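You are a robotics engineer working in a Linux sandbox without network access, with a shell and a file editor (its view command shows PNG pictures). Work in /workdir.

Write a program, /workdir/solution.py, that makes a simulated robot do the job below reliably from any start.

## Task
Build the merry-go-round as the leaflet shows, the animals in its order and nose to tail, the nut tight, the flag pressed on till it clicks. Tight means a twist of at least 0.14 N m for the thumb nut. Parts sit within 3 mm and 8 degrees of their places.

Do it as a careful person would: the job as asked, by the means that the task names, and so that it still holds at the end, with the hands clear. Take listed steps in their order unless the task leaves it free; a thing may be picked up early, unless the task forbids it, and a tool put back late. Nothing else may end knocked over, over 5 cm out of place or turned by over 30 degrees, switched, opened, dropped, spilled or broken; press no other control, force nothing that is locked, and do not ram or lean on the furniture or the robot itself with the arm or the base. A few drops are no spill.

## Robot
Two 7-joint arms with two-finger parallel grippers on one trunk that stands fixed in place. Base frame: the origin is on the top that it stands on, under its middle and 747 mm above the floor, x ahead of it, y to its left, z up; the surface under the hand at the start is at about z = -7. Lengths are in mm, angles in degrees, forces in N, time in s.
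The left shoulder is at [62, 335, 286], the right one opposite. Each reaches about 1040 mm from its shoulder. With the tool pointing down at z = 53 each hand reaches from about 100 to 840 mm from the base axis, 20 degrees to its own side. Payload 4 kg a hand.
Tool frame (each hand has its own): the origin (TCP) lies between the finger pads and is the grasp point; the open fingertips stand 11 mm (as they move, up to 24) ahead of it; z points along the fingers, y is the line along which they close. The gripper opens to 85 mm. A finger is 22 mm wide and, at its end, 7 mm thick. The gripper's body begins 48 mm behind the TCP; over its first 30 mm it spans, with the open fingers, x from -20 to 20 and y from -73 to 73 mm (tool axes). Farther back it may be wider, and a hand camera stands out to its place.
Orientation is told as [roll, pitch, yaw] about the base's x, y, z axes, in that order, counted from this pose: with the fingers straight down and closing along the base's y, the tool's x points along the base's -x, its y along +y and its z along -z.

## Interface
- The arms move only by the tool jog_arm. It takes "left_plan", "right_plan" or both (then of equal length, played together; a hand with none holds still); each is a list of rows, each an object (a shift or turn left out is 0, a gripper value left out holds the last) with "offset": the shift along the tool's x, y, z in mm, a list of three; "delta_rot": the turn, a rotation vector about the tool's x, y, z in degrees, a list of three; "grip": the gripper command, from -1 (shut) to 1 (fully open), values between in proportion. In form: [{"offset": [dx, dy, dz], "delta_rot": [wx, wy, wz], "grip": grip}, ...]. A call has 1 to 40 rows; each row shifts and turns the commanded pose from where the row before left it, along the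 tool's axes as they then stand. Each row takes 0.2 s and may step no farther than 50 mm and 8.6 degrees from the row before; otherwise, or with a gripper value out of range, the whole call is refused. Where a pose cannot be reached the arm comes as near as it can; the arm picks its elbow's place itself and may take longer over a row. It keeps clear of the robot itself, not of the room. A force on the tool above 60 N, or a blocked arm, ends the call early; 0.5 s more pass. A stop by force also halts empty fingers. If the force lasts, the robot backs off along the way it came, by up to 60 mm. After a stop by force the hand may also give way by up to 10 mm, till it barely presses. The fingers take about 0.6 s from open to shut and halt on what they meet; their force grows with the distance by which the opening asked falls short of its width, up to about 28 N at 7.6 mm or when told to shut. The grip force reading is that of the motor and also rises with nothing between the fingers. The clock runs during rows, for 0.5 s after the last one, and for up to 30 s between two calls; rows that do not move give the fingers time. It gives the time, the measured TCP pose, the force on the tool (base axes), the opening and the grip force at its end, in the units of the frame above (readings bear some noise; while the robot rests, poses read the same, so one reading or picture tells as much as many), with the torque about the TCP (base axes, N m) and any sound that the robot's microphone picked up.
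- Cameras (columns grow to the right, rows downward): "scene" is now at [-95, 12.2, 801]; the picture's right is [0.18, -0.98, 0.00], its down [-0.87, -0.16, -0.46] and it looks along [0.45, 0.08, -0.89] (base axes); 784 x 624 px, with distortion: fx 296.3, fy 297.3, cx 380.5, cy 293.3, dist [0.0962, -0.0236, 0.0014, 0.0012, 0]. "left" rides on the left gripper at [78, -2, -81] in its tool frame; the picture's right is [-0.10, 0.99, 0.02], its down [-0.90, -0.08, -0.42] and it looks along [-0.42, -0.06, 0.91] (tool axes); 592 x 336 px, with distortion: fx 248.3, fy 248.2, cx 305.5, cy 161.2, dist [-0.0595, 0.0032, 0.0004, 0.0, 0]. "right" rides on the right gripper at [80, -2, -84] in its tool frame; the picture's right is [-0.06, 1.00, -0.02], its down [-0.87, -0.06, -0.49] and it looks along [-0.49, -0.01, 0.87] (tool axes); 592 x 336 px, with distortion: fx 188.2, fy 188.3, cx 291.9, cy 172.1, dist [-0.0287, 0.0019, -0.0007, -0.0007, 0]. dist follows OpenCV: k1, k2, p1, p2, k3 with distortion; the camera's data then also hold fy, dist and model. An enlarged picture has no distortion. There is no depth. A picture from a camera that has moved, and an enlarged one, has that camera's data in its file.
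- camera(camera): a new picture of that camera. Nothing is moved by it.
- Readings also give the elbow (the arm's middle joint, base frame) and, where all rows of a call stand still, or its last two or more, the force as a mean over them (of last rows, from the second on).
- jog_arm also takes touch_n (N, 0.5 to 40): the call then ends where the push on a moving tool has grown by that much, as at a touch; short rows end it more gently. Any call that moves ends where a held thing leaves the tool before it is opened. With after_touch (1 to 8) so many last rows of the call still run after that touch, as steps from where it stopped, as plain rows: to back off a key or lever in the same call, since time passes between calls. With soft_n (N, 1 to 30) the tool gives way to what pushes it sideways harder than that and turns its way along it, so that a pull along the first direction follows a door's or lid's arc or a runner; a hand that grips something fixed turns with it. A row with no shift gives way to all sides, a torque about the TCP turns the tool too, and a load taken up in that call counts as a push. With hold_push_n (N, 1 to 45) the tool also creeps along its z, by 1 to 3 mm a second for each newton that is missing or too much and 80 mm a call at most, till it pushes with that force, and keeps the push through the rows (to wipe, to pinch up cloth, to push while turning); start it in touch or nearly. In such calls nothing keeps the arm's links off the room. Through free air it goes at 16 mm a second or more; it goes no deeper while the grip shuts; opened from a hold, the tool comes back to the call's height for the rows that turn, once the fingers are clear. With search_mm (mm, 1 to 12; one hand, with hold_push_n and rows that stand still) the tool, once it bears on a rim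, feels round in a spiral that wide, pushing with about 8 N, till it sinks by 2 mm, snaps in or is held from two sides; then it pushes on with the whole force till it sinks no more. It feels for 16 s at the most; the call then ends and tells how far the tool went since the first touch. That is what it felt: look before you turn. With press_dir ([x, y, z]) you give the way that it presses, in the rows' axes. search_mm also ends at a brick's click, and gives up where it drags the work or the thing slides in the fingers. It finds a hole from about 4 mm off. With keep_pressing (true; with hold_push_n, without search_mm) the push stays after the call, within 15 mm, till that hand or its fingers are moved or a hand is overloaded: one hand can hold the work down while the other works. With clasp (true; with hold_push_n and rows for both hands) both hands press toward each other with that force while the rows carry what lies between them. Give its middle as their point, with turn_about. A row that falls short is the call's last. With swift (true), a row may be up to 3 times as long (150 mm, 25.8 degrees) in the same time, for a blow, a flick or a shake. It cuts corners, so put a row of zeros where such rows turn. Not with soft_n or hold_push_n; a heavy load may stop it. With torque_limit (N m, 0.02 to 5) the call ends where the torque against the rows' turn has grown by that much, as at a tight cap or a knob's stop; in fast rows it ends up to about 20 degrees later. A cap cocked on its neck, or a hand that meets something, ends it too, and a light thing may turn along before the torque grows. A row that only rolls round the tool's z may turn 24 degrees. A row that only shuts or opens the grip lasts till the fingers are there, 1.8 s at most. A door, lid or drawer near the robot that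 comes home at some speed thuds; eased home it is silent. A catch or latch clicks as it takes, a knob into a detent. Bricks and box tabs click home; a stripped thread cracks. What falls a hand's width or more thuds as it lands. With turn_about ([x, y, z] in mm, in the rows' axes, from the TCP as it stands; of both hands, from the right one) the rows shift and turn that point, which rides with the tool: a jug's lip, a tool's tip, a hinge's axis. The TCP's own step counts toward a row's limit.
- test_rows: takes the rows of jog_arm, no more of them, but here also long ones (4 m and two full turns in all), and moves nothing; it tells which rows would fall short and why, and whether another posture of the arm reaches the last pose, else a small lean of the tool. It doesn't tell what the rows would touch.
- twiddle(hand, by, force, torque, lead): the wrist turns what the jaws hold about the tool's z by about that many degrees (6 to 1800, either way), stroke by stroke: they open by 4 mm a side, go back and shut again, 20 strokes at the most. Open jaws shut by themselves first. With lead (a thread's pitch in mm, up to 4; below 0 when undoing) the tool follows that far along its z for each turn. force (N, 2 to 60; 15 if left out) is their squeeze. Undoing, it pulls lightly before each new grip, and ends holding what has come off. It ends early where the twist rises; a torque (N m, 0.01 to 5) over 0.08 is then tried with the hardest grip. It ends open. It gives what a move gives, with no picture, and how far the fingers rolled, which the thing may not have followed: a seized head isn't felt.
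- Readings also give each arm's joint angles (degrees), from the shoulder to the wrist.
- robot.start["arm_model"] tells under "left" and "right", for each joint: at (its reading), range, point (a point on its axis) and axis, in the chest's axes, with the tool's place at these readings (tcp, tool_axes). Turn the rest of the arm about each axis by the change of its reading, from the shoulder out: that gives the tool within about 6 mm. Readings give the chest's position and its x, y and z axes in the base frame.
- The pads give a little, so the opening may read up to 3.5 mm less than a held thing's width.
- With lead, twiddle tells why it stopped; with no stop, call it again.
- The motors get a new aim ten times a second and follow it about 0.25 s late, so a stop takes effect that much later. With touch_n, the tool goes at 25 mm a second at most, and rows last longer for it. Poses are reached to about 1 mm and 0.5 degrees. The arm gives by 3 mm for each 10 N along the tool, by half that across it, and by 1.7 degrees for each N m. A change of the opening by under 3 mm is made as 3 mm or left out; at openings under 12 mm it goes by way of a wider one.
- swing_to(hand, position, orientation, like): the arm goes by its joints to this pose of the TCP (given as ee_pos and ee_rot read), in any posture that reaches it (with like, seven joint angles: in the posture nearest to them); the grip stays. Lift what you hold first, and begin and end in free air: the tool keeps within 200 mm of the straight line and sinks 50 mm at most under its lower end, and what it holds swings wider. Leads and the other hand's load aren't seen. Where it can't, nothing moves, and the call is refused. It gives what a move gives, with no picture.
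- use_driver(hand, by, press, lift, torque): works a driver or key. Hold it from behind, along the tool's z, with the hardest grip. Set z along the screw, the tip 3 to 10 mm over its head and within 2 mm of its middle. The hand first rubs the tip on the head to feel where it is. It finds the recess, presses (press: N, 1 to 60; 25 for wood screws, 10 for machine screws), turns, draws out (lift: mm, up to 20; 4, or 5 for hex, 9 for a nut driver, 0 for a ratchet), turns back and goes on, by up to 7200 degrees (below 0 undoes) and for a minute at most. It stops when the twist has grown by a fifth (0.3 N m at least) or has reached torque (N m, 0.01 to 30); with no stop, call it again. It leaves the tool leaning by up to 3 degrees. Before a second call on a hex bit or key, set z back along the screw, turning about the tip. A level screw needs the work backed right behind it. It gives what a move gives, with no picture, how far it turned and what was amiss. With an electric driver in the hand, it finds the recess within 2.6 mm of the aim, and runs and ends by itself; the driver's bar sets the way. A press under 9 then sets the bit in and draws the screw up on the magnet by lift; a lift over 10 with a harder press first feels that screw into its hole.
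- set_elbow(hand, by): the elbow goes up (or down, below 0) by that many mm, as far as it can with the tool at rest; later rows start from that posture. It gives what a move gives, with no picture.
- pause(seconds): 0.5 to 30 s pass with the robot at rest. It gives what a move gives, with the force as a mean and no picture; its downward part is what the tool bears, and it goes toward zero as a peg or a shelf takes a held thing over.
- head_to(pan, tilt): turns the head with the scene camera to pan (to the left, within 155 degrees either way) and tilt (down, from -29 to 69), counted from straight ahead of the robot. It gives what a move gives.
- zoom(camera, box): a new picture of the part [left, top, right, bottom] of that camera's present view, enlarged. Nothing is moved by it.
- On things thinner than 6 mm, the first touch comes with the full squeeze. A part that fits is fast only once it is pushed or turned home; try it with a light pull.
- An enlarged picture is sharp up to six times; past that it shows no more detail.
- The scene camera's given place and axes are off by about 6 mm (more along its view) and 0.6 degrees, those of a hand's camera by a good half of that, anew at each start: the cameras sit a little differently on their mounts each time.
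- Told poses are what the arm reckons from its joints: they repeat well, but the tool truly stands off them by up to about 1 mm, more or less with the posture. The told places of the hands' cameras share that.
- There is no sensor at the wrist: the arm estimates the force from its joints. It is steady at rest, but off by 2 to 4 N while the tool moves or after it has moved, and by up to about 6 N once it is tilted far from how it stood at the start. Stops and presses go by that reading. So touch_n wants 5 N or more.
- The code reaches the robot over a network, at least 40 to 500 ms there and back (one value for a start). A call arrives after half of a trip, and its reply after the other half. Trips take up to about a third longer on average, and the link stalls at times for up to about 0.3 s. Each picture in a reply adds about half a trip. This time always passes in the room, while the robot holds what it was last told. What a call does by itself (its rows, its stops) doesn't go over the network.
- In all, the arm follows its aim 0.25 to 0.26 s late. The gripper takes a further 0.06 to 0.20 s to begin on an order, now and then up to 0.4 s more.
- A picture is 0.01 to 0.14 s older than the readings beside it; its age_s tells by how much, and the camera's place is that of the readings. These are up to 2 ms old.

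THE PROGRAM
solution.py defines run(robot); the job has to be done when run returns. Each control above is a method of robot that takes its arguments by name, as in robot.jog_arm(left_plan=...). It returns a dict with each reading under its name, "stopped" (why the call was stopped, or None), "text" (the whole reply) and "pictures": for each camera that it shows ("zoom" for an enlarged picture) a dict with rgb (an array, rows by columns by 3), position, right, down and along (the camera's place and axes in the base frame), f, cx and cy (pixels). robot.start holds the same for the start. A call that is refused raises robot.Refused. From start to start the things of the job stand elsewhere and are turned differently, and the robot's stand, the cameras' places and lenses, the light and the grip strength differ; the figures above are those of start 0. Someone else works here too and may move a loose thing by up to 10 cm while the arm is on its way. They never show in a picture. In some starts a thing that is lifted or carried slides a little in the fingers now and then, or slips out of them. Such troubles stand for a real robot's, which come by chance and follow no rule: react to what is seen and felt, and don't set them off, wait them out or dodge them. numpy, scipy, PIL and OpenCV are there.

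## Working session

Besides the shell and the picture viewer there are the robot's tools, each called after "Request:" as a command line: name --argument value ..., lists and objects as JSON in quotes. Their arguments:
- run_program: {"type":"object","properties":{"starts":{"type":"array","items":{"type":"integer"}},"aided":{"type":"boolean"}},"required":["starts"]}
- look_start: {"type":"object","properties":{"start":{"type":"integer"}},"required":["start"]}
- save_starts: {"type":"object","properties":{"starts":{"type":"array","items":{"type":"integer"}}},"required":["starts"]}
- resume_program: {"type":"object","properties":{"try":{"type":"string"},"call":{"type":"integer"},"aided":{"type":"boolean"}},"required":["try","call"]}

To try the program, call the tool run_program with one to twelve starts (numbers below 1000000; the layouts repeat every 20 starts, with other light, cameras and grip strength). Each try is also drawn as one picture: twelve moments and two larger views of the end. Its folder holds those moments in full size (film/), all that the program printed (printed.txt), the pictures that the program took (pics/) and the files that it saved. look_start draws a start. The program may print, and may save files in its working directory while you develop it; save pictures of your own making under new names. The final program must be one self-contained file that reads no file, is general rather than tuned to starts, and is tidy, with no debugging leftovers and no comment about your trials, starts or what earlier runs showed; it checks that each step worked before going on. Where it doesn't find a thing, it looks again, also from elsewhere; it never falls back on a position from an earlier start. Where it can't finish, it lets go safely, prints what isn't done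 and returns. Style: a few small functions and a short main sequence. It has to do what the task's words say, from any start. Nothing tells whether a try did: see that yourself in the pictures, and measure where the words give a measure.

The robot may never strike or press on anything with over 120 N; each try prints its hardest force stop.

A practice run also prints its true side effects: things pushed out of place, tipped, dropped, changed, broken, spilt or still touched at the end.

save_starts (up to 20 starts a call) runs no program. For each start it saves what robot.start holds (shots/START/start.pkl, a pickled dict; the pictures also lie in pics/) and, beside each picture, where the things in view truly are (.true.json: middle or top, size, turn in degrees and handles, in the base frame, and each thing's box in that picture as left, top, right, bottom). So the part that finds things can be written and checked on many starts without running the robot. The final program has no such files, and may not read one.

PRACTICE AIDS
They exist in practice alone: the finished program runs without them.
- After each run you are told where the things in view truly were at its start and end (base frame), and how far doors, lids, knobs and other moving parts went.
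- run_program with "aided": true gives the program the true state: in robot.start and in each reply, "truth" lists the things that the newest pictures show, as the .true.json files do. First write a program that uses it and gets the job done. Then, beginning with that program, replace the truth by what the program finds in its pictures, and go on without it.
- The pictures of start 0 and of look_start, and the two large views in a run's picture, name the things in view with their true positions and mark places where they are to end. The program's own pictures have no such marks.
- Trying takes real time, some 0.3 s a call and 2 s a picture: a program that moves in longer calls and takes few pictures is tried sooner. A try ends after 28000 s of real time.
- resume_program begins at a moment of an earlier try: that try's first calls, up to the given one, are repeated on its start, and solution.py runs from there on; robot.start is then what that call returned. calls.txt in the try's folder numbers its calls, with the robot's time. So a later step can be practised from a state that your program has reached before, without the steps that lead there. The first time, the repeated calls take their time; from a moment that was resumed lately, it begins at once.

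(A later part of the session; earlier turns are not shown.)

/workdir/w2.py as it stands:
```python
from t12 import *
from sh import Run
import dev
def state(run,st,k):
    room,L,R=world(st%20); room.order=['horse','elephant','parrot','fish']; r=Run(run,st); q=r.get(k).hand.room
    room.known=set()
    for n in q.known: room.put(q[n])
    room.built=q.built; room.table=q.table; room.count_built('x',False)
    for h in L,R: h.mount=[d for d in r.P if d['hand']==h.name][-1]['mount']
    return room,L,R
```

```bash
cd /workdir && ls && wc -l src/* && cat src/h_build.py
```

```text
__pycache__
cal.pkl
cal0.py
cal1.py
dev.py
e1.py
e2.py
e3.py
e4.py
e5.py
ed.py
ex
keep.pkl
lg.sh
mk.sh
mont.py
mv.py
old
pics
pl.sh
raw.py
raw2.py
rs.py
runs
sh.py
shots
sol_045_clean.py
solution.py
src
src_bak_ctx10
src_bak_ctx11
src_bak_ctx12
src_bak_ctx9
st1.py
st2.py
st3.py
st4.py
st5.py
st6.py
start0
t1.py
t10.py
t11.py
t12.py
t13.py
t14.py
t15.py
t16.py
t17.py
t18.py
t19.py
t2.py
t20.py
t21.py
t22.py
t23.py
t24.py
t25.py
t26.py
t27.py
t28.py
t29.py
t3.py
t30.py
t31.py
t32.py
t33.py
t34.py
t4.py
t40.py
t41.py
t42.py
t43.py
t44.py
t45.py
t46.py
t47.py
t48.py
t49.py
t5.py
t50.py
t51.py
t52.py
t53.py
t54.py
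t55.py
t56.py
t57.py
t58.py
t59.py
t6.py
t60.py
t61.py
t7.py
t8.py
t9.py
tr.py
v
w2.py
x4.npy
  110 src/a_pose.py
  237 src/b_shapes.py
  175 src/c_vision.py
  145 src/e_room.py
  219 src/f_hand.py
  174 src/g_find.py
  366 src/h_build.py
  111 src/m_main.py
 1537 total


# ---------------------------------------------------------------- handling the parts

def animal_holds(x, z, width, slant=0):
    """By the flanks if it stands or has tipped onto an end; across its outline if it lies on its side."""
    return ([(shift(along, 0, 14), 10) for along in (-16, -10, 10, 16)]
            + [(shift(z=28.5) @ turn('y', pitch) @ shift(z=-7), 10) for pitch in range(60, 360, 60)]
            + [(shift(x, 0, z) @ turn('YXZ', [slant, side, 90]) @ shift(z=-3.5), width) for side in (-90, 90)])


def lying_hold(x, z, yaw, width):
    return shift(x, 0, z) @ turn('YZ', [-90, yaw]), width


# Where a part can be held: the place of the pads' lowest corners, with z up and y across the jaws, and its width there.
HOLDS = {
    'collar': [(shift(z=1.8), 26), lying_hold(11, 13, 0, 26)],
    'deck': [(shift(z=13) @ turn('z', yaw), 30) for yaw in range(0, 90, 18)],
    'column': [(shift(z=25), 22), lying_hold(9, 36, 0, 22), lying_hold(9, 22, 90, 44)],
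    'roof': [(shift(z=22), 30)],
    'nut': [(shift(z=3), 28), lying_hold(12, 16, 0, 28)],
    'flag': [(shift(z=4), 18), lying_hold(7, 13, 0, 18), lying_hold(6, 6, 0, 18), lying_hold(3, 23, 90, 46)],
    'horse': animal_holds(0.5, 34, 50), 'elephant': animal_holds(2, 26, 46),
    'parrot': animal_holds(3.2, 31.4, 19, 35), 'fish': animal_holds(0, 33, 48),
}
LEANS = 0, -7, 7, -14, 14, -22, 22, -29, 29, -36, 36, -43, 43, -50, 50, -56
SHORT_OF_SEAT = {'nut': 11, 'flag': 3}  # how high they rest before they are screwed or pressed home
DABS = [(0, 0), (0, 0), (0, 0.8), (0, -0.8), (1.3, 0), (-1.3, 0),
        (1.3, 1), (-1.3, -1), (1.3, -1), (-1.3, 1), (2.8, 0), (-2.8, 0)]  # where a tab feels for its slot
SITES = [*product((-5, -35), range(105, -106, -35), [14]), *product([-115], range(200, -101, -60), [0]),
         *product((-110, -55, 0), (-190, -240), [0])]  # on and around the rack, for putting a part down on its way
BACK = shift(z=-35)  # from a grip to where the fingers are clear of the part


def grips(thing):
    """Ways to hold a thing as it lies: cost, tool pose in its frame, width, opening and the poses that it applies to."""
    for hold, width in HOLDS[thing.name]:
        width, poses = width * thing.scale, [pose for pose in thing.alike() if tilt(pose @ hold) < 38]
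        for yaw, lean, play in product((0,) if len(poses) == 18 or thing.name == 'deck' else (0, 180), LEANS, (14, 6)):
            off = np.clip(lean / 3, -8, 8)
            tips = tool_at((0, 0, (11 - abs(off)) * np.sin(np.radians(abs(lean)))), yaw, lean)
            grip = scaled(hold, thing.scale) @ tips @ shift(-off, 0, -fingertip(width))
            lever = norm(apply(grip, [0, 0, 15])[:2]) if tilt(hold) < 45 else 0
            yield abs(lean + 15) / 60 + 1.5 * (play < 10) + (lever / 20) ** 2 + width / 14, grip, width, width + play, poses


def stances(hand, poses, opening):
    """Cost, joint angles and pose for those tool poses that the hand can come to, leave and lift a part from."""
    for pose in poses:
        cost = hand.strain([pose @ BACK, pose, shift(z=max(60, 260 - pose[2, 3])) @ pose]) + hand.room.whim()
        if cost < np.inf:
            cost += hand.crowding([pose, pose @ scaled(BACK, 0.4), pose @ BACK], opening)
        if cost < np.inf:  # clutter that has no model stands at the far side of the table
            yield cost + max(0, apply(pose, [40, 0, -120])[0] - 430) / 80, posture(hand.shoulder, pose), pose


def takes(hand, thing):
    """The grips by which the hand can take a thing, easiest first, each with its stances."""
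    options = [(cost, grip, width, opening, list(stances(hand, [pose @ grip for pose in poses], opening)))
               for cost, grip, width, opening, poses in grips(thing)]
    return sorted((option for option in options if option[-1]), key=itemgetter(0))


def comes_down(hand, pose, width):
    return hand.crowding([shift(z=z) @ pose for z in (0, 15, 30)], width) < np.inf


def plan(hand, name, options, goals):
    """The cost of the easiest take that brings a thing to a goal, and its tool poses, width and opening."""
    best = np.inf, None
    with hand.room.without([name]):
        for cost, grip, width, opening, picks in options:
            for end in stances(hand, [goal @ grip for goal in goals if cost + 1 < best[0]], opening):
                total, start = min(((cost + pick[0] + end[0] + abs(pick[1] - end[1]).max() / 120, pick[2])
                                    for pick in picks), key=itemgetter(0))
                if total < best[0] and comes_down(hand, end[2], width):
                    best = total, (start, end[2], width, opening)
    return best


def slot_costs(hand, name, options):
    """What it costs to set an animal in its slot after a turn of the deck, and the angle of that turn."""
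    room, axis = hand.room, hand.room['deck'].pose[:3, 3]
    for angle in sorted(range(-180, 180, 15), key=abs):
        room.move_built(orbit(axis, angle))
        cost = plan(hand, name, options, [room.seat(name)])[0]
        room.move_built(orbit(axis, -angle))
        yield cost, angle


def stops(hand, thing, goals):
    """Poses of a thing at roomy sites from which one take brings it to a goal."""
    room, rack = hand.room, level(hand.room['rack'].pose)
    ways = [thing.at(way) for way in thing.attitudes()[thing.name in ANIMALS:] if tilt(way) < tilt(thing.pose) + 25]
    for way in sorted(ways, key=lambda way: -way.pose[2, :3] @ thing.pose[2, :3])[:3]:
        with room.without([thing.name]):
            serving = [(grip, opening, poses) for _, grip, width, opening, poses in grips(way) if poses and any(
                comes_down(hand, end[2], width) for end in stances(hand, [goal @ grip for goal in goals], opening))]
        sites = [rack @ scaled(shift(*site), thing.scale) @ turn('z', yaw) @ shift(*-way.middle[:2])
                 for site, yaw in product(SITES, range(0, 360, 30))]
        gaps = [room.gap(way.at(site @ way.pose), 'rack') for site in sites]
        for gap, site in sorted(zip(gaps, sites), key=itemgetter(0), reverse=True):
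            if gap > 20 and any(any(stances(hand, [site @ pose @ grip for pose in poses], opening))
                                for grip, opening, poses in serving):
                yield site @ way.alike()[0]


def stopover(hand, thing, options, seats):
    """A plan that puts a thing down, in a slot of the rack if it can, so that another grip takes it on from there."""
    room, name, taker, rack = hand.room, thing.name, nearer_hand(hand, 'rack'), level(hand.room['rack'].pose)
    slots = [rack @ scaled(slot, thing.scale) @ turn('z', yaw) for slot, yaw in product(RACK_SLOTS, (0, 180))]
    slots = [slot for slot in slots if name in ANIMALS and room.gap(thing.at(slot), 'rack') > 5]
    for slot in slots:
        first = plan(hand, name, options, [slot])[1]
        onward = first and takes(taker, thing.at(slot))
        if onward and (tilt(thing.pose) > 45 or any(cost < np.inf for cost, _ in slot_costs(taker, name, onward))):
            return first
    return next(filter(None, (plan(hand, name, options, [stop])[1] for stop in stops(taker, thing, seats + slots))), None)


def nearer_hand(hand, name):
    return hand if (hand.room[name].middle[1] - hand.room.anchor.middle[1] - 60) * hand.side > 0 else hand.partner


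def reach(hand, name, pose, opening):
    """Brings the fingers to a thing, after a last look from just in front of it."""
    room, before = hand.room, hand.room[name]
    hand.open(opening)
    hand.travel(pose @ BACK)
    if not glance(hand, before, (1, 1, 0.6 * (name not in room.built), 0.05, 0.05, 0.5)):
        raise Trouble(f'the {name} is no longer where it was')
    pose = room[name].pose @ inv(before.pose) @ pose
    hand.move(pose @ BACK)
    if hand.feel(pose, 4) and hand.miss(pose) > 4:
        raise Trouble(f'the fingers met something on their way to the {name}')


def pick(hand, name, pose, width, opening):
    reach(hand, name, pose, opening)
    hand.open(0)
    if abs(hand.opening - width) > 5:
        raise Trouble(f'the fingers missed the {name}')
    hand.held = hand.room[name].at(inv(hand.pose) @ hand.room[name].pose)
    hand.room.known.discard(name)


def side_views(hand, held):
    """The other hand's picture of a held thing, if it has a good one, set right by where it sees the merry-go-round."""
    room, partner = hand.room, hand.partner
    partner.open(85)
    blinds = partner.blinds(partner.pose) + hand.blinds(hand.pose, False, 130)
    bearings, picture = partner.portrait(room.anchor, blinds), partner.portrait(held, blinds)
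    score, seen = nudge(bearings.slide(room.anchor, 10, 2)[1], bearings, 3, room.others(room.anchor.name) + [held])
    picture.tool = shift(*(room.anchor.middle - seen.middle)) @ picture.tool
    return [picture] if score > SEEN and picture.share(held, room.others()) > 0.35 else []


def check_hold(hand):
    """Looks from both hands how the held thing sits between the fingers: it may have slid or swung."""
    def merit(pair):  # one picture alone is easily taken in
        slip, swing = norm(pair[1].middle - held.middle), tilt(inv(held.pose) @ pair[1].pose)
        return pair[0] - slip / (30 * len(pictures)) - swing / 200

    held, pads, others = hand.held.at(hand.pose @ hand.held.pose), hand.pose @ shift(z=18), hand.room.others()
    own = hand.portrait(held, hand.blinds(hand.pose, False))
    slid = [held.at(shift(z=z) @ pads @ shift(x) @ turn('y', swing) @ inv(pads) @ held.pose)
            for x, z, swing in product((-3, 0, 3), range(-22, 9, 2), range(-24, 25, 6))]
    for pictures in [own] + side_views(hand, held), [own]:
        slid.sort(key=lambda guess: sum(picture.slide(guess, 0, 2)[0] for picture in pictures))
        score, best = max((fit(guess, pictures, (1.5, 0.5, 1.5, 0.7, 3, 0.7), 2, others, hand.pose)
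                           for guess in [held] + slid[-8:]), key=merit)
        if score > SEEN:
            seen = nudge(best, own, 1)[1]
            hand.held = seen.at(inv(hand.pose) @ seen.pose)
            return


def check_holder(hand, name, hover):
    """Looks past the held thing at what it is to go onto, from as near to a pose above that as may be."""
    room, planned = hand.room, hand.room[name].pose
    for _ in range(3):
        above = shift(*(room[name].pose - planned)[:2, 3]) @ hover
        aside = [(0, 0, 0)] + list(product((50, 110, 190), range(0, 360, 45), (10, 70)))
        options = [((r + z) / 130, shift(*apply(turn('z', yaw), [r, 0, z])) @ above) for r, yaw, z in aside]
        go_to_see(hand, room[name], options)
        if glance(hand, room[name].at(level(room[name].pose)), (3, 3, 0, 0, 0, 2)):
            return
        search(hand, name)
    raise Trouble(f'the {name} cannot be made out')


def ease_on(hand):
    """Pushes a ring that has caught on the rod and, if it stays, feels round for the way on."""
    caught = hand.pose[2, 3]
    hand.jog([{}] * 6, hold_push_n=8, press_dir=hand.down)
    if hand.pose[2, 3] > caught - 3.5:
        hand.jog([{}] * 3, hold_push_n=8, search_mm=4, press_dir=hand.down)


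def lower(hand, depth, slack=6, on_rod=False):
    """Lowers the held thing, feeling its way where it catches on the rod; tells whether it rests at about that depth."""
    height = hand.pose[2, 3] - depth
    for tries in range(5 * on_rod, -1, -1):
        touched = hand.feel(shift(z=height - 13 - hand.pose[2, 3]) @ hand.pose, 2.5 if on_rod else 1.3)
        if hand.pose[2, 3] < height + slack:
            return touched
        if tries:
            ease_on(hand)
    return False


def place(hand, holder, goal, opening):
    """Sets the held thing down at a pose on a holder, straight from above, and lets go."""
    room, name = hand.room, hand.held.name
    on_rod = holder != 'rack' and name not in ANIMALS
    rise = room.table + ROD_TIP * hand.held.scale + 20 - goal[2, 3] if on_rod else 30
    slack = 10 if rise > 65 else 3.5 if on_rod else 2.3 if name in ANIMALS and tilt(goal) < 20 else 6
    goal = inv(level(room[holder].pose)) @ shift(z=rise) @ goal

    def hover():
        return level(room[holder].pose) @ goal @ shift(*offset) @ inv(hand.held.pose)

    for offset in [(0, 0)] * 3 if on_rod else DABS:
        check_holder(hand, holder, hover())
        hand.travel(hover())
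        check_hold(hand)
        glance(hand, room[holder], (1, 1, 0, 0, 0, 1))
        hand.travel(hover(), 0.4)
        hand.sink(shift(z=-15) @ hover())
        if lower(hand, rise - 15, slack, on_rod):
            room.put(hand.held.at(hand.pose @ hand.held.pose))
            hand.open(opening)
            return hand.move(hand.pose @ BACK, within=2)
        hand.move(shift(z=hover()[2, 3] - hand.pose[2, 3]) @ hand.pose, within=2)
    raise Trouble(f'the {name} does not go home')


def touches(point, leans):
    """Tool poses that bring the shut fingertips to just above a point."""
    return [tool_at(point + [0, 0, 4], yaw, lean) @ shift(-np.clip(lean / 2, -9, 9), 0, -fingertip(0))
            for yaw, lean in product(range(0, 360, 20), leans)]


def stroke(hand, poses, name):
    """Draws a thing along under the shut fingertips, which follow poses that lie just above it."""
    reach(hand, name, poses[0], 0)
    hand.feel(shift(z=-14) @ hand.pose, 1)
    lowered = shift(*(hand.pose - poses[0])[:3, 3])
    hand.follow([lowered @ pose for pose in poses[1:]], 4, hold_push_n=6, press_dir=hand.down)
    hand.move(shift(z=20) @ hand.pose, within=2)


def turning_stroke(hand, angle):
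    """A hand and its tool poses that turn the deck by an angle, if there are any."""
    room, axis = hand.room, hand.room['deck'].pose[:3, 3]
    rim = apply(room['deck'].pose, np.array([60, 0, 10]) * room['deck'].scale)
    tips = [tip for yaw in range(0, 360, 45) for tip in touches(apply(orbit(axis, yaw), rim), (0, -22, 22))]
    starts = [(cost, (each, [orbit(axis, part) @ tip for part in spaced(0, angle, 15)]))
              for each in (hand, hand.partner) for cost, _, tip in stances(each, tips, 0)]
    with room.without(room.built):  # what is built keeps its distance, as it turns with the hand
        return cheapest(starts, lambda way: way[0].strain(way[1]) + way[0].crowding(way[1] + [way[1][-1] @ BACK], 0))


def turn_deck(hand, name, options):
    """Turns the deck, if that is worth it, so that an animal's slot comes to where it is easiest to get at."""
    room, period = hand.room, 360 / len(hand.room['deck'].alike())  # on a bare deck any slot will do
    turns = [(cost, angle, remainder(angle, period)) for cost, angle in slot_costs(hand, name, options) if cost < np.inf]
    for _, angle, needed in sorted(turns, key=lambda row: row[0] + bool(row[2]) + abs(row[2]) / 450):
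        way = needed and turning_stroke(hand, needed)
        if way:
            stroke(*way, 'deck')
        if way or not needed:
            room.move_built(orbit(room['deck'].pose[:3, 3], angle))
            return way and locate(way[0], 'deck')


def carry(hand, name):
    """Takes a part to its seat or, where no grip serves at both ends, to a stopover; tells whether there was a way."""
    room, thing = hand.room, hand.room[name]
    options = takes(hand, thing)
    if name in ANIMALS:
        turn_deck(hand, name, options)
    seats = thing.at(room.seat(name) @ shift(z=SHORT_OF_SEAT.get(name, 0))).alike()
    if name == 'deck':
        seats = [seat @ turn('z', yaw) for seat, yaw in product(seats, range(0, 90, 18))]
    holder, way = room.anchor.name, plan(hand, name, options, seats)[1]
    if way is None:
        holder, way = 'rack', stopover(hand, thing, options, seats)
    if way:
        start, end, width, opening = way
        pick(hand, name, start, width, opening)
        place(hand, holder, end @ inv(start) @ thing.pose, opening)
    return bool(way)


def sliding_pose(hand, name, tips, moves):
    """That one of some tool poses from which the shut fingers best go along with a part's moves, if any can."""
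    def surcharge(pose):
        return sum(next(stances(hand, [move @ pose], 0), [np.inf])[0] for move in moves[::-3])

    options = [(cost - tilt(pose) / 20, pose) for cost, _, pose in stances(hand, tips, 0)]
    with hand.room.without([name]):
        return cheapest(options, surcharge)


def shove(hand, name, moves):
    """Pushes a small round part along from behind; tells whether there was room for that."""
    behind = apply(scaled(moves[0], -1.8), hand.room[name].patch) - [0, 0, 3]
    moves = [moves[0] @ move for move in moves]
    pose = sliding_pose(hand, name, touches(behind, LEANS[:9]), moves)
    if pose is not None:
        reach(hand, name, pose, 0)
        hand.feel(moves[-1] @ hand.pose, 3)
        hand.move(hand.pose @ BACK, within=2)
    return pose is not None


def drag(hand, name, moves):
    """Draws a part along under the fingertips; tells whether there was room for that."""
    thing = hand.room[name]
    body = thing.points[norm((thing.points - thing.patch)[:, :2], axis=1) < 14]
    pose = sliding_pose(hand, name, touches(body[body[:, 2] > body[:, 2].max() - 2].mean(0), LEANS), moves)
    if pose is not None:
        stroke(hand, [pose, moves[-1] @ pose], name)
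    return pose is not None


def work_free(hand, name):
    """Slides a part to where there are more ways to grip it; tells whether there was such a place."""
    room, thing, ways = hand.room, hand.room[name], []
    if thing.size[2] > 38 and tilt(thing.pose) < 20:  # it would topple
        return False
    board = max(thing.middle[1] + 1, room.anchor.middle[1] + 40)  # it lies to the left and has no model
    with room.without([name]):
        now = len(takes(hand, thing))
        for length, yaw in product((30, 60, 100, 150), np.arange(0, 360, 30) + bearing(room['rack'].pose[:, 0])):
            moves = [shift(*apply(turn('z', yaw), [part, 0, 0])) for part in spaced(15, length, 15)]
            moved = thing.at(moves[-1] @ thing.pose)
            fall = room.ground(thing.middle, name) - room.ground(apply(scaled(moves[-1], 1.2), thing.middle), name)
            gaps = [room.gap(thing.at(shift(z=3) @ move @ thing.pose)) for move in [shift()] + moves]
            if min(gaps[1:]) > min(0, gaps[0]) - 0.5 and moved.middle[1] < board:
                ways.append((len(takes(hand, moved)) / (1 + length / 200 + abs(fall) / 5), moves))
    ways = [moves for gain, moves in sorted(ways, key=itemgetter(0), reverse=True) if gain > now]
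    return any(means(hand, name, moves) for means, moves in product((shove, drag) if name == 'flag' else (drag,), ways))


def is_seated(hand, name, above=0):
    """Looks whether a part sits where it belongs, or at most so much higher."""
    room = hand.room
    locate(hand, name)
    if norm((room[name].middle - room.seat(name)[:3, 3])[:2]) < 120:
        glance(hand, room.anchor, (3, 3, 0, 0, 0, 2))
    errors = [to_vector(inv(room.seat(name)) @ pose) for pose in room[name].alike()]
    return any(norm(e[:2]) < 3 and -3 < e[2] < above + 3 and norm(e[3:6 if name in ANIMALS else 5]) < 8 for e in errors)


def let_go(hand):
    """Puts a held thing back where it was taken and draws the hand away."""
    if hand.held:
        origin = hand.room[hand.held.name].pose @ inv(hand.held.pose)
        hand.travel(shift(z=20) @ origin, 0.3)
        lower(hand, 20)
    if hand.pose[2, 3] < 250:
        hand.open(min(85, hand.opening + 8))
        hand.move(hand.pose @ BACK, within=2)
```

```bash
cd /workdir && cat src/m_main.py && cat t51.py && cat mk.sh
```

```text
# ---------------------------------------------------------------- the job

TORQUE = 0.2  # N m, safely over the 0.14 that count as tight


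def prepare(right):
    """Parks the hands, calibrates their cameras, reads the leaflet and finds the parts."""
    left = right.partner
    for hand in left, right:
        hand.rise()
    for hand in left, right:
        hand.swing(hand.parking)
        hand.balance()
    search(right, 'leaflet')
    right.travel(lookouts(right, False)[2])
    search(right, 'base')
    calibrate(right, 0.05)
    right.room.order = read_leaflet(right)
    right.travel(right.parking)
    left.room.note_tub(left)
    calibrate(left, 0.0005)
    left.travel(left.parking)
    search(right, 'deck', 'roof', 'rack', 'column', *ANIMALS, 'collar', 'nut', 'flag')
    for name in ANIMALS:
        locate(right, name)
    left.parking, right.parking = post(left), post(right)
    return True


def mount(hand, name):
    """Brings a part nearer to its seat unless it is seen to be there; tells whether it was."""
    room, hand = hand.room, nearer_hand(hand, name)
    room.count_built(name, False)
    if room.setbacks:
        search(nearer_hand(hand, 'rack'), 'rack', skip=2)
    if is_seated(hand, name, SHORT_OF_SEAT.get(name, 0)):
        room.count_built(name, True)
        return True
    for other in room.others(name, 'rack', 'leaflet', *room.built):
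        if other.name in SHAPES and other.distance(room[name].points, 30).min() < 30:
            locate(hand, other.name)
    if not any(means(each, name) for means, each in product((carry, work_free), (hand, hand.partner))):
        raise Trouble(f'the {name} cannot be taken as it lies')
    return False


def reach_from_above(hand, name, point, opening):
    """Brings the fingertips of the hand that is best placed for it straight down to a point; gives that hand."""
    poses = [tool_at(point, yaw, 0) @ shift(z=-fingertip(opening)) for yaw in range(0, 360, 20)]
    options = [(cost, each, pose) for each in (hand, hand.partner) for cost, _, pose in stances(each, poses, opening)]
    if not options:
        raise Trouble(f'the {name} is out of reach')
    _, hand, pose = min(options, key=itemgetter(0))
    reach(hand, name, pose, opening)
    return hand


def tighten(hand, name):
    """Screws the nut down; tells whether it took the twist and is seen to sit on the roof."""
    nut = hand.room[name]
    hand = reach_from_above(hand, name, nut.middle - [0, 0, 2], nut.size[0] + 14)
    twists = (hand.call(hand.robot.twiddle, hand=hand.name, by=720, torque=TORQUE, lead=1.25) for _ in range(5))
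    tight = any('rose to the torque' in reply['text'] for reply in twists)
    hand.move(hand.pose @ BACK, within=2)
    return is_seated(hand, name) and tight


def press(hand, name):
    """Presses on the flag's pole, harder and harder; tells whether it clicked and is seen to sit on the rod."""
    flag = hand.room[name]
    if not hand.room.clicked:
        hand = reach_from_above(hand, name, apply(flag.pose, [0, 0, flag.size[2] + 3]), 0)
        hand.feel(hand.pose @ shift(z=8), 1)
        for force in range(12, 46, 4):
            if not hand.room.clicked:
                hand.jog([{}] * 6, hold_push_n=force)
        hand.move(hand.pose @ BACK, within=2)
    return is_seated(hand, name) and hand.room.clicked


def attempt(hand, step, *names):
    """Goes at a step until it is seen to have worked; tells whether it has."""
    hand.room.setbacks = 0
    for _ in range(20):
        try:
            if step(hand, *names):
                return True
        except Trouble as trouble:
            print(f'Trying again: {trouble}.')
            hand.room.setbacks += 1
            for each in hand, hand.partner:
                with suppress(Trouble):
                    let_go(each)
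    return False


def run(robot):
    room = Room()
    left, right = Hand(robot, room, 'left'), Hand(robot, room, 'right')
    left.partner, right.partner = right, left
    ready = attempt(right, prepare)
    steps = [(mount, name) for name in ('collar', 'deck', *room.order, 'column', *room.order, 'roof', 'nut')]
    steps += [(tighten, 'nut'), (mount, 'flag'), (press, 'flag')]
    while ready and steps and attempt(right, *steps[0]):
        steps.pop(0)
    for hand in left, right:
        with suppress(Trouble):
            hand.travel(hand.parking)
    print('Not done: ' + ', '.join(f'{step.__name__} {name}' for step, name in steps) if steps else 'All done.')
# planner coverage for fallen parts
from w2 import *
from multiprocessing import Pool
import dev
G=drag.__globals__
def job(a):
    seed,names=a; rng=np.random.default_rng(seed); n=names[seed%len(names)]; i=int(rng.integers(40))
    try: room,L,R=world(i)
    except KeyError: return f'{seed} skip'
    room.order=['horse','elephant','parrot','fish']; seq=['collar','deck',*room.order,'column','roof','nut','flag']
    if room[n].pose is None: return f'{seed} skip'
    for m in seq[:seq.index(n)]:
        room.put(room[m].at(room.seat(m)@turn('z',rng.uniform(0,360)*(m=='deck')))); room.count_built(m,True)
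    th=room[n]; A=th.attitudes(); k=int(rng.choice([1,2,1,2,1,2,*range(3,len(A))])) if n in ANIMALS else int(rng.integers(len(A)))
    while True:
        u=rng.choice([0,1,rng.random()]); p=th.middle*u+room['base'].middle*(1-u)+rng.normal(0,55,3)
        t=th.at(turn('z',rng.uniform(0,360))@A[k]); t=t.at(shift(*(p-t.middle)[:2],room.ground(p,n))@t.pose)
        if room.gap(t.at(shift(z=.5)@t.pose))>0 and (room.ground(p,n)<room.table+16 or n in ANIMALS and room.ground(p,n)>room.table+33): break
    room.put(t); o=[]; S={'done':False}
    def pick(h,n,pose,w,op): o.append(f"{h.name[0]}{yl(pose)}")
    def place(h,holder,goal,op): room.put(room[n].at(goal)); o[-1]+=f">{holder}{tilt(goal):.0f}"; S['done']=holder!='rack'
    def stroke(h,P,m):
        if m=='deck' and n!='deck': o.append('turn'); return
        t=room[m].at(P[-1]@inv(P[0])@room[m].pose); t=t.at(shift(z=room.ground(t.middle,m)-t.points[:,2].min())@t.pose); room.put(t); o.append(f'drag{h.name[0]}')
    G.update(shove=lambda *a:False,pick=pick,place=place,stroke=stroke,locate=lambda *a:None); t0=time.time()
    for _ in range(8):
        h=nearer_hand(R,n)
        if not any(m(e,n) for m,e in product((carry,work_free),(h,h.partner))):
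            room.setbacks+=2; o.append('X'+str([sorted({yl(p[2]) for x in takes(e,room[n]) for p in x[-1]}) for e in (R,L)])+str((room[n].middle-room['base'].pose[:3,3]).round()))
            if __import__('os').environ.get('ONCE'): pickle.dump((room.known,room.built,{k:t.pose for k,t in room.things.items()},i,n),open(f'/tmp/bad{seed}.pkl','wb')); break
            if room.setbacks>2: break
        if S['done']: break
    return f"{seed} {'ok ' if S['done'] else 'BAD'} w{i} {n} a{k} {(t.middle-room['base'].pose[:3,3]).round()} y{bearing(t.pose[:,2]):.0f} {time.time()-t0:.0f}s "+' '.join(o)
if __name__=='__main__':
    names=sys.argv[3:] or ANIMALS
    for r in Pool(2).imap_unordered(job,[(s,names) for s in range(int(sys.argv[1]),int(sys.argv[2]))]): print(r,flush=True)
cd /workdir; cat src/*.py "$@" > solution.py; python -m py_compile solution.py && wc -l solution.py
```

```bash
cd /workdir && export OMP_NUM_THREADS=1 OPENBLAS_NUM_THREADS=1; timeout 560 python t51.py 2000 2040 collar column nut flag 2>&1 | cut -c1-200
```

```text
2001 ok  w0 column a0 [-57. -95.  21.] y0 8s r(-40, -43)>deck0
2002 ok  w33 nut a1 [ 222. -344.   13.] y-115 2s r(64, -22)>roof180
2000 ok  w9 collar a1 [123. -73.  13.] y91 12s r(90, -22)>rack90 r(111, -50)>base0
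2004 ok  w28 collar a1 [  57. -155.   28.] y-151 9s r(-151, 7)>rack90 r(71, -50)>base180
2005 ok  w12 column a1 [-36. 109.  12.] y-145 13s l(34, -36)>deck180
2003 ok  w31 flag a2 [-146.  -80.   11.] y138 171s l(138, 8)>rack96 r(0, -20)>roof0
2007 ok  w15 flag a6 [  80. -316.   27.] y101 4s r(100, 10)>roof0
2008 ok  w26 collar a1 [ -37. -428.   12.] y-138 7s r(-137, 36)>rack90 r(3, -56)>base180
2009 ok  w36 column a0 [ -18. -109.   21.] y0 6s r(-40, -36)>deck0
2010 ok  w30 nut a0 [  38. -369.   21.] y0 3s r(-40, -22)>roof0
2011 ok  w28 flag a5 [ -72. -250.    7.] y32 3s r(32, -42)>roof0
2012 ok  w34 collar a0 [ -75. -232.    5.] y0 11s r(20, -22)>rack0 r(179, 36)>base0
2013 ok  w19 column a0 [  61. -273.   34.] y0 4s r(-40, -29)>deck0
2014 ok  w15 nut a1 [  78. -373.   27.] y17 2s r(17, -14)>roof0
2015 ok  w31 flag a4 [ -34. -157.   11.] y-114 13s r(-24, -42)>rack96 r(0, -20)>roof0
2016 ok  w8 collar a1 [ 155. -503.   14.] y-30 8s r(149, 7)>rack90 r(72, -50)>base0
2006 ok  w6 nut a1 [96. -1. 13.] y108 220s dragr r(-71, -22)>roof180
2018 ok  w12 nut a0 [  27. -274.   22.] y0 3s r(-20, -22)>roof0
2017 ok  w17 column a1 [-32. 117.  12.] y135 17s l(44, -56)>rack90 r(95, -29)>deck0
2019 ok  w12 flag a1 [153. -61.   7.] y-65 6s r(-64, -28)>roof0
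2021 ok  w30 column a1 [ -68. -134.   11.] y151 7s r(-28, -43)>deck180
2022 ok  w28 nut a0 [  66. -313.   21.] y0 3s r(-40, -22)>roof0
2023 ok  w18 flag a0 [ 137. -274.   22.] y0 4s r(59, -14)>roof0
2024 ok  w9 collar a1 [-54. -77.  13.] y28 12s r(28, -7)>rack90 r(111, -50)>base0
2025 ok  w17 column a1 [  63. -210.   27.] y60 6s r(60, -36)>deck0
2026 ok  w34 nut a0 [-104. -118.    6.] y0 3s r(-180, 14)>roof0
2027 ok  w25 flag a0 [  79. -345.   36.] y0 3s r(59, -14)>roof0
2028 ok  w22 collar a0 [-98. -52.   5.] y0 3s r(160, 36)>base0
2029 ok  w11 column a1 [ -31. -276.   10.] y131 6s r(-49, -36)>deck180
2030 ok  w2 nut a0 [  43. -117.   20.] y0 5s r(-20, -29)>roof0
2031 ok  w24 flag a3 [ 196. -242.   15.] y21 4s r(21, -13)>roof0
2032 ok  w15 collar a1 [127.   1.  13.] y47 10s r(47, -29)>rack90 r(95, -56)>base0
2033 ok  w36 column a0 [  33. -268.   35.] y0 4s r(-40, -36)>deck0
2020 ok  w1 collar a0 [-85.  29.   5.] y0 115s dragr r(-156, 36)>base0
2035 ok  w12 flag a1 [  70. -155.   22.] y-38 6s r(-37, -35)>roof0
```

```bash
cd /workdir && pkill -f t51.py; cp -r src src_bak_ctx13 && bash mk.sh && awk 'length>125' solution.py | wc -l && cp solution.py sol_049_clean.py && python -m pyflakes solution.py 2>&1 | head
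```

```text
1537 solution.py
0
python3.13: No module named pyflakes
```

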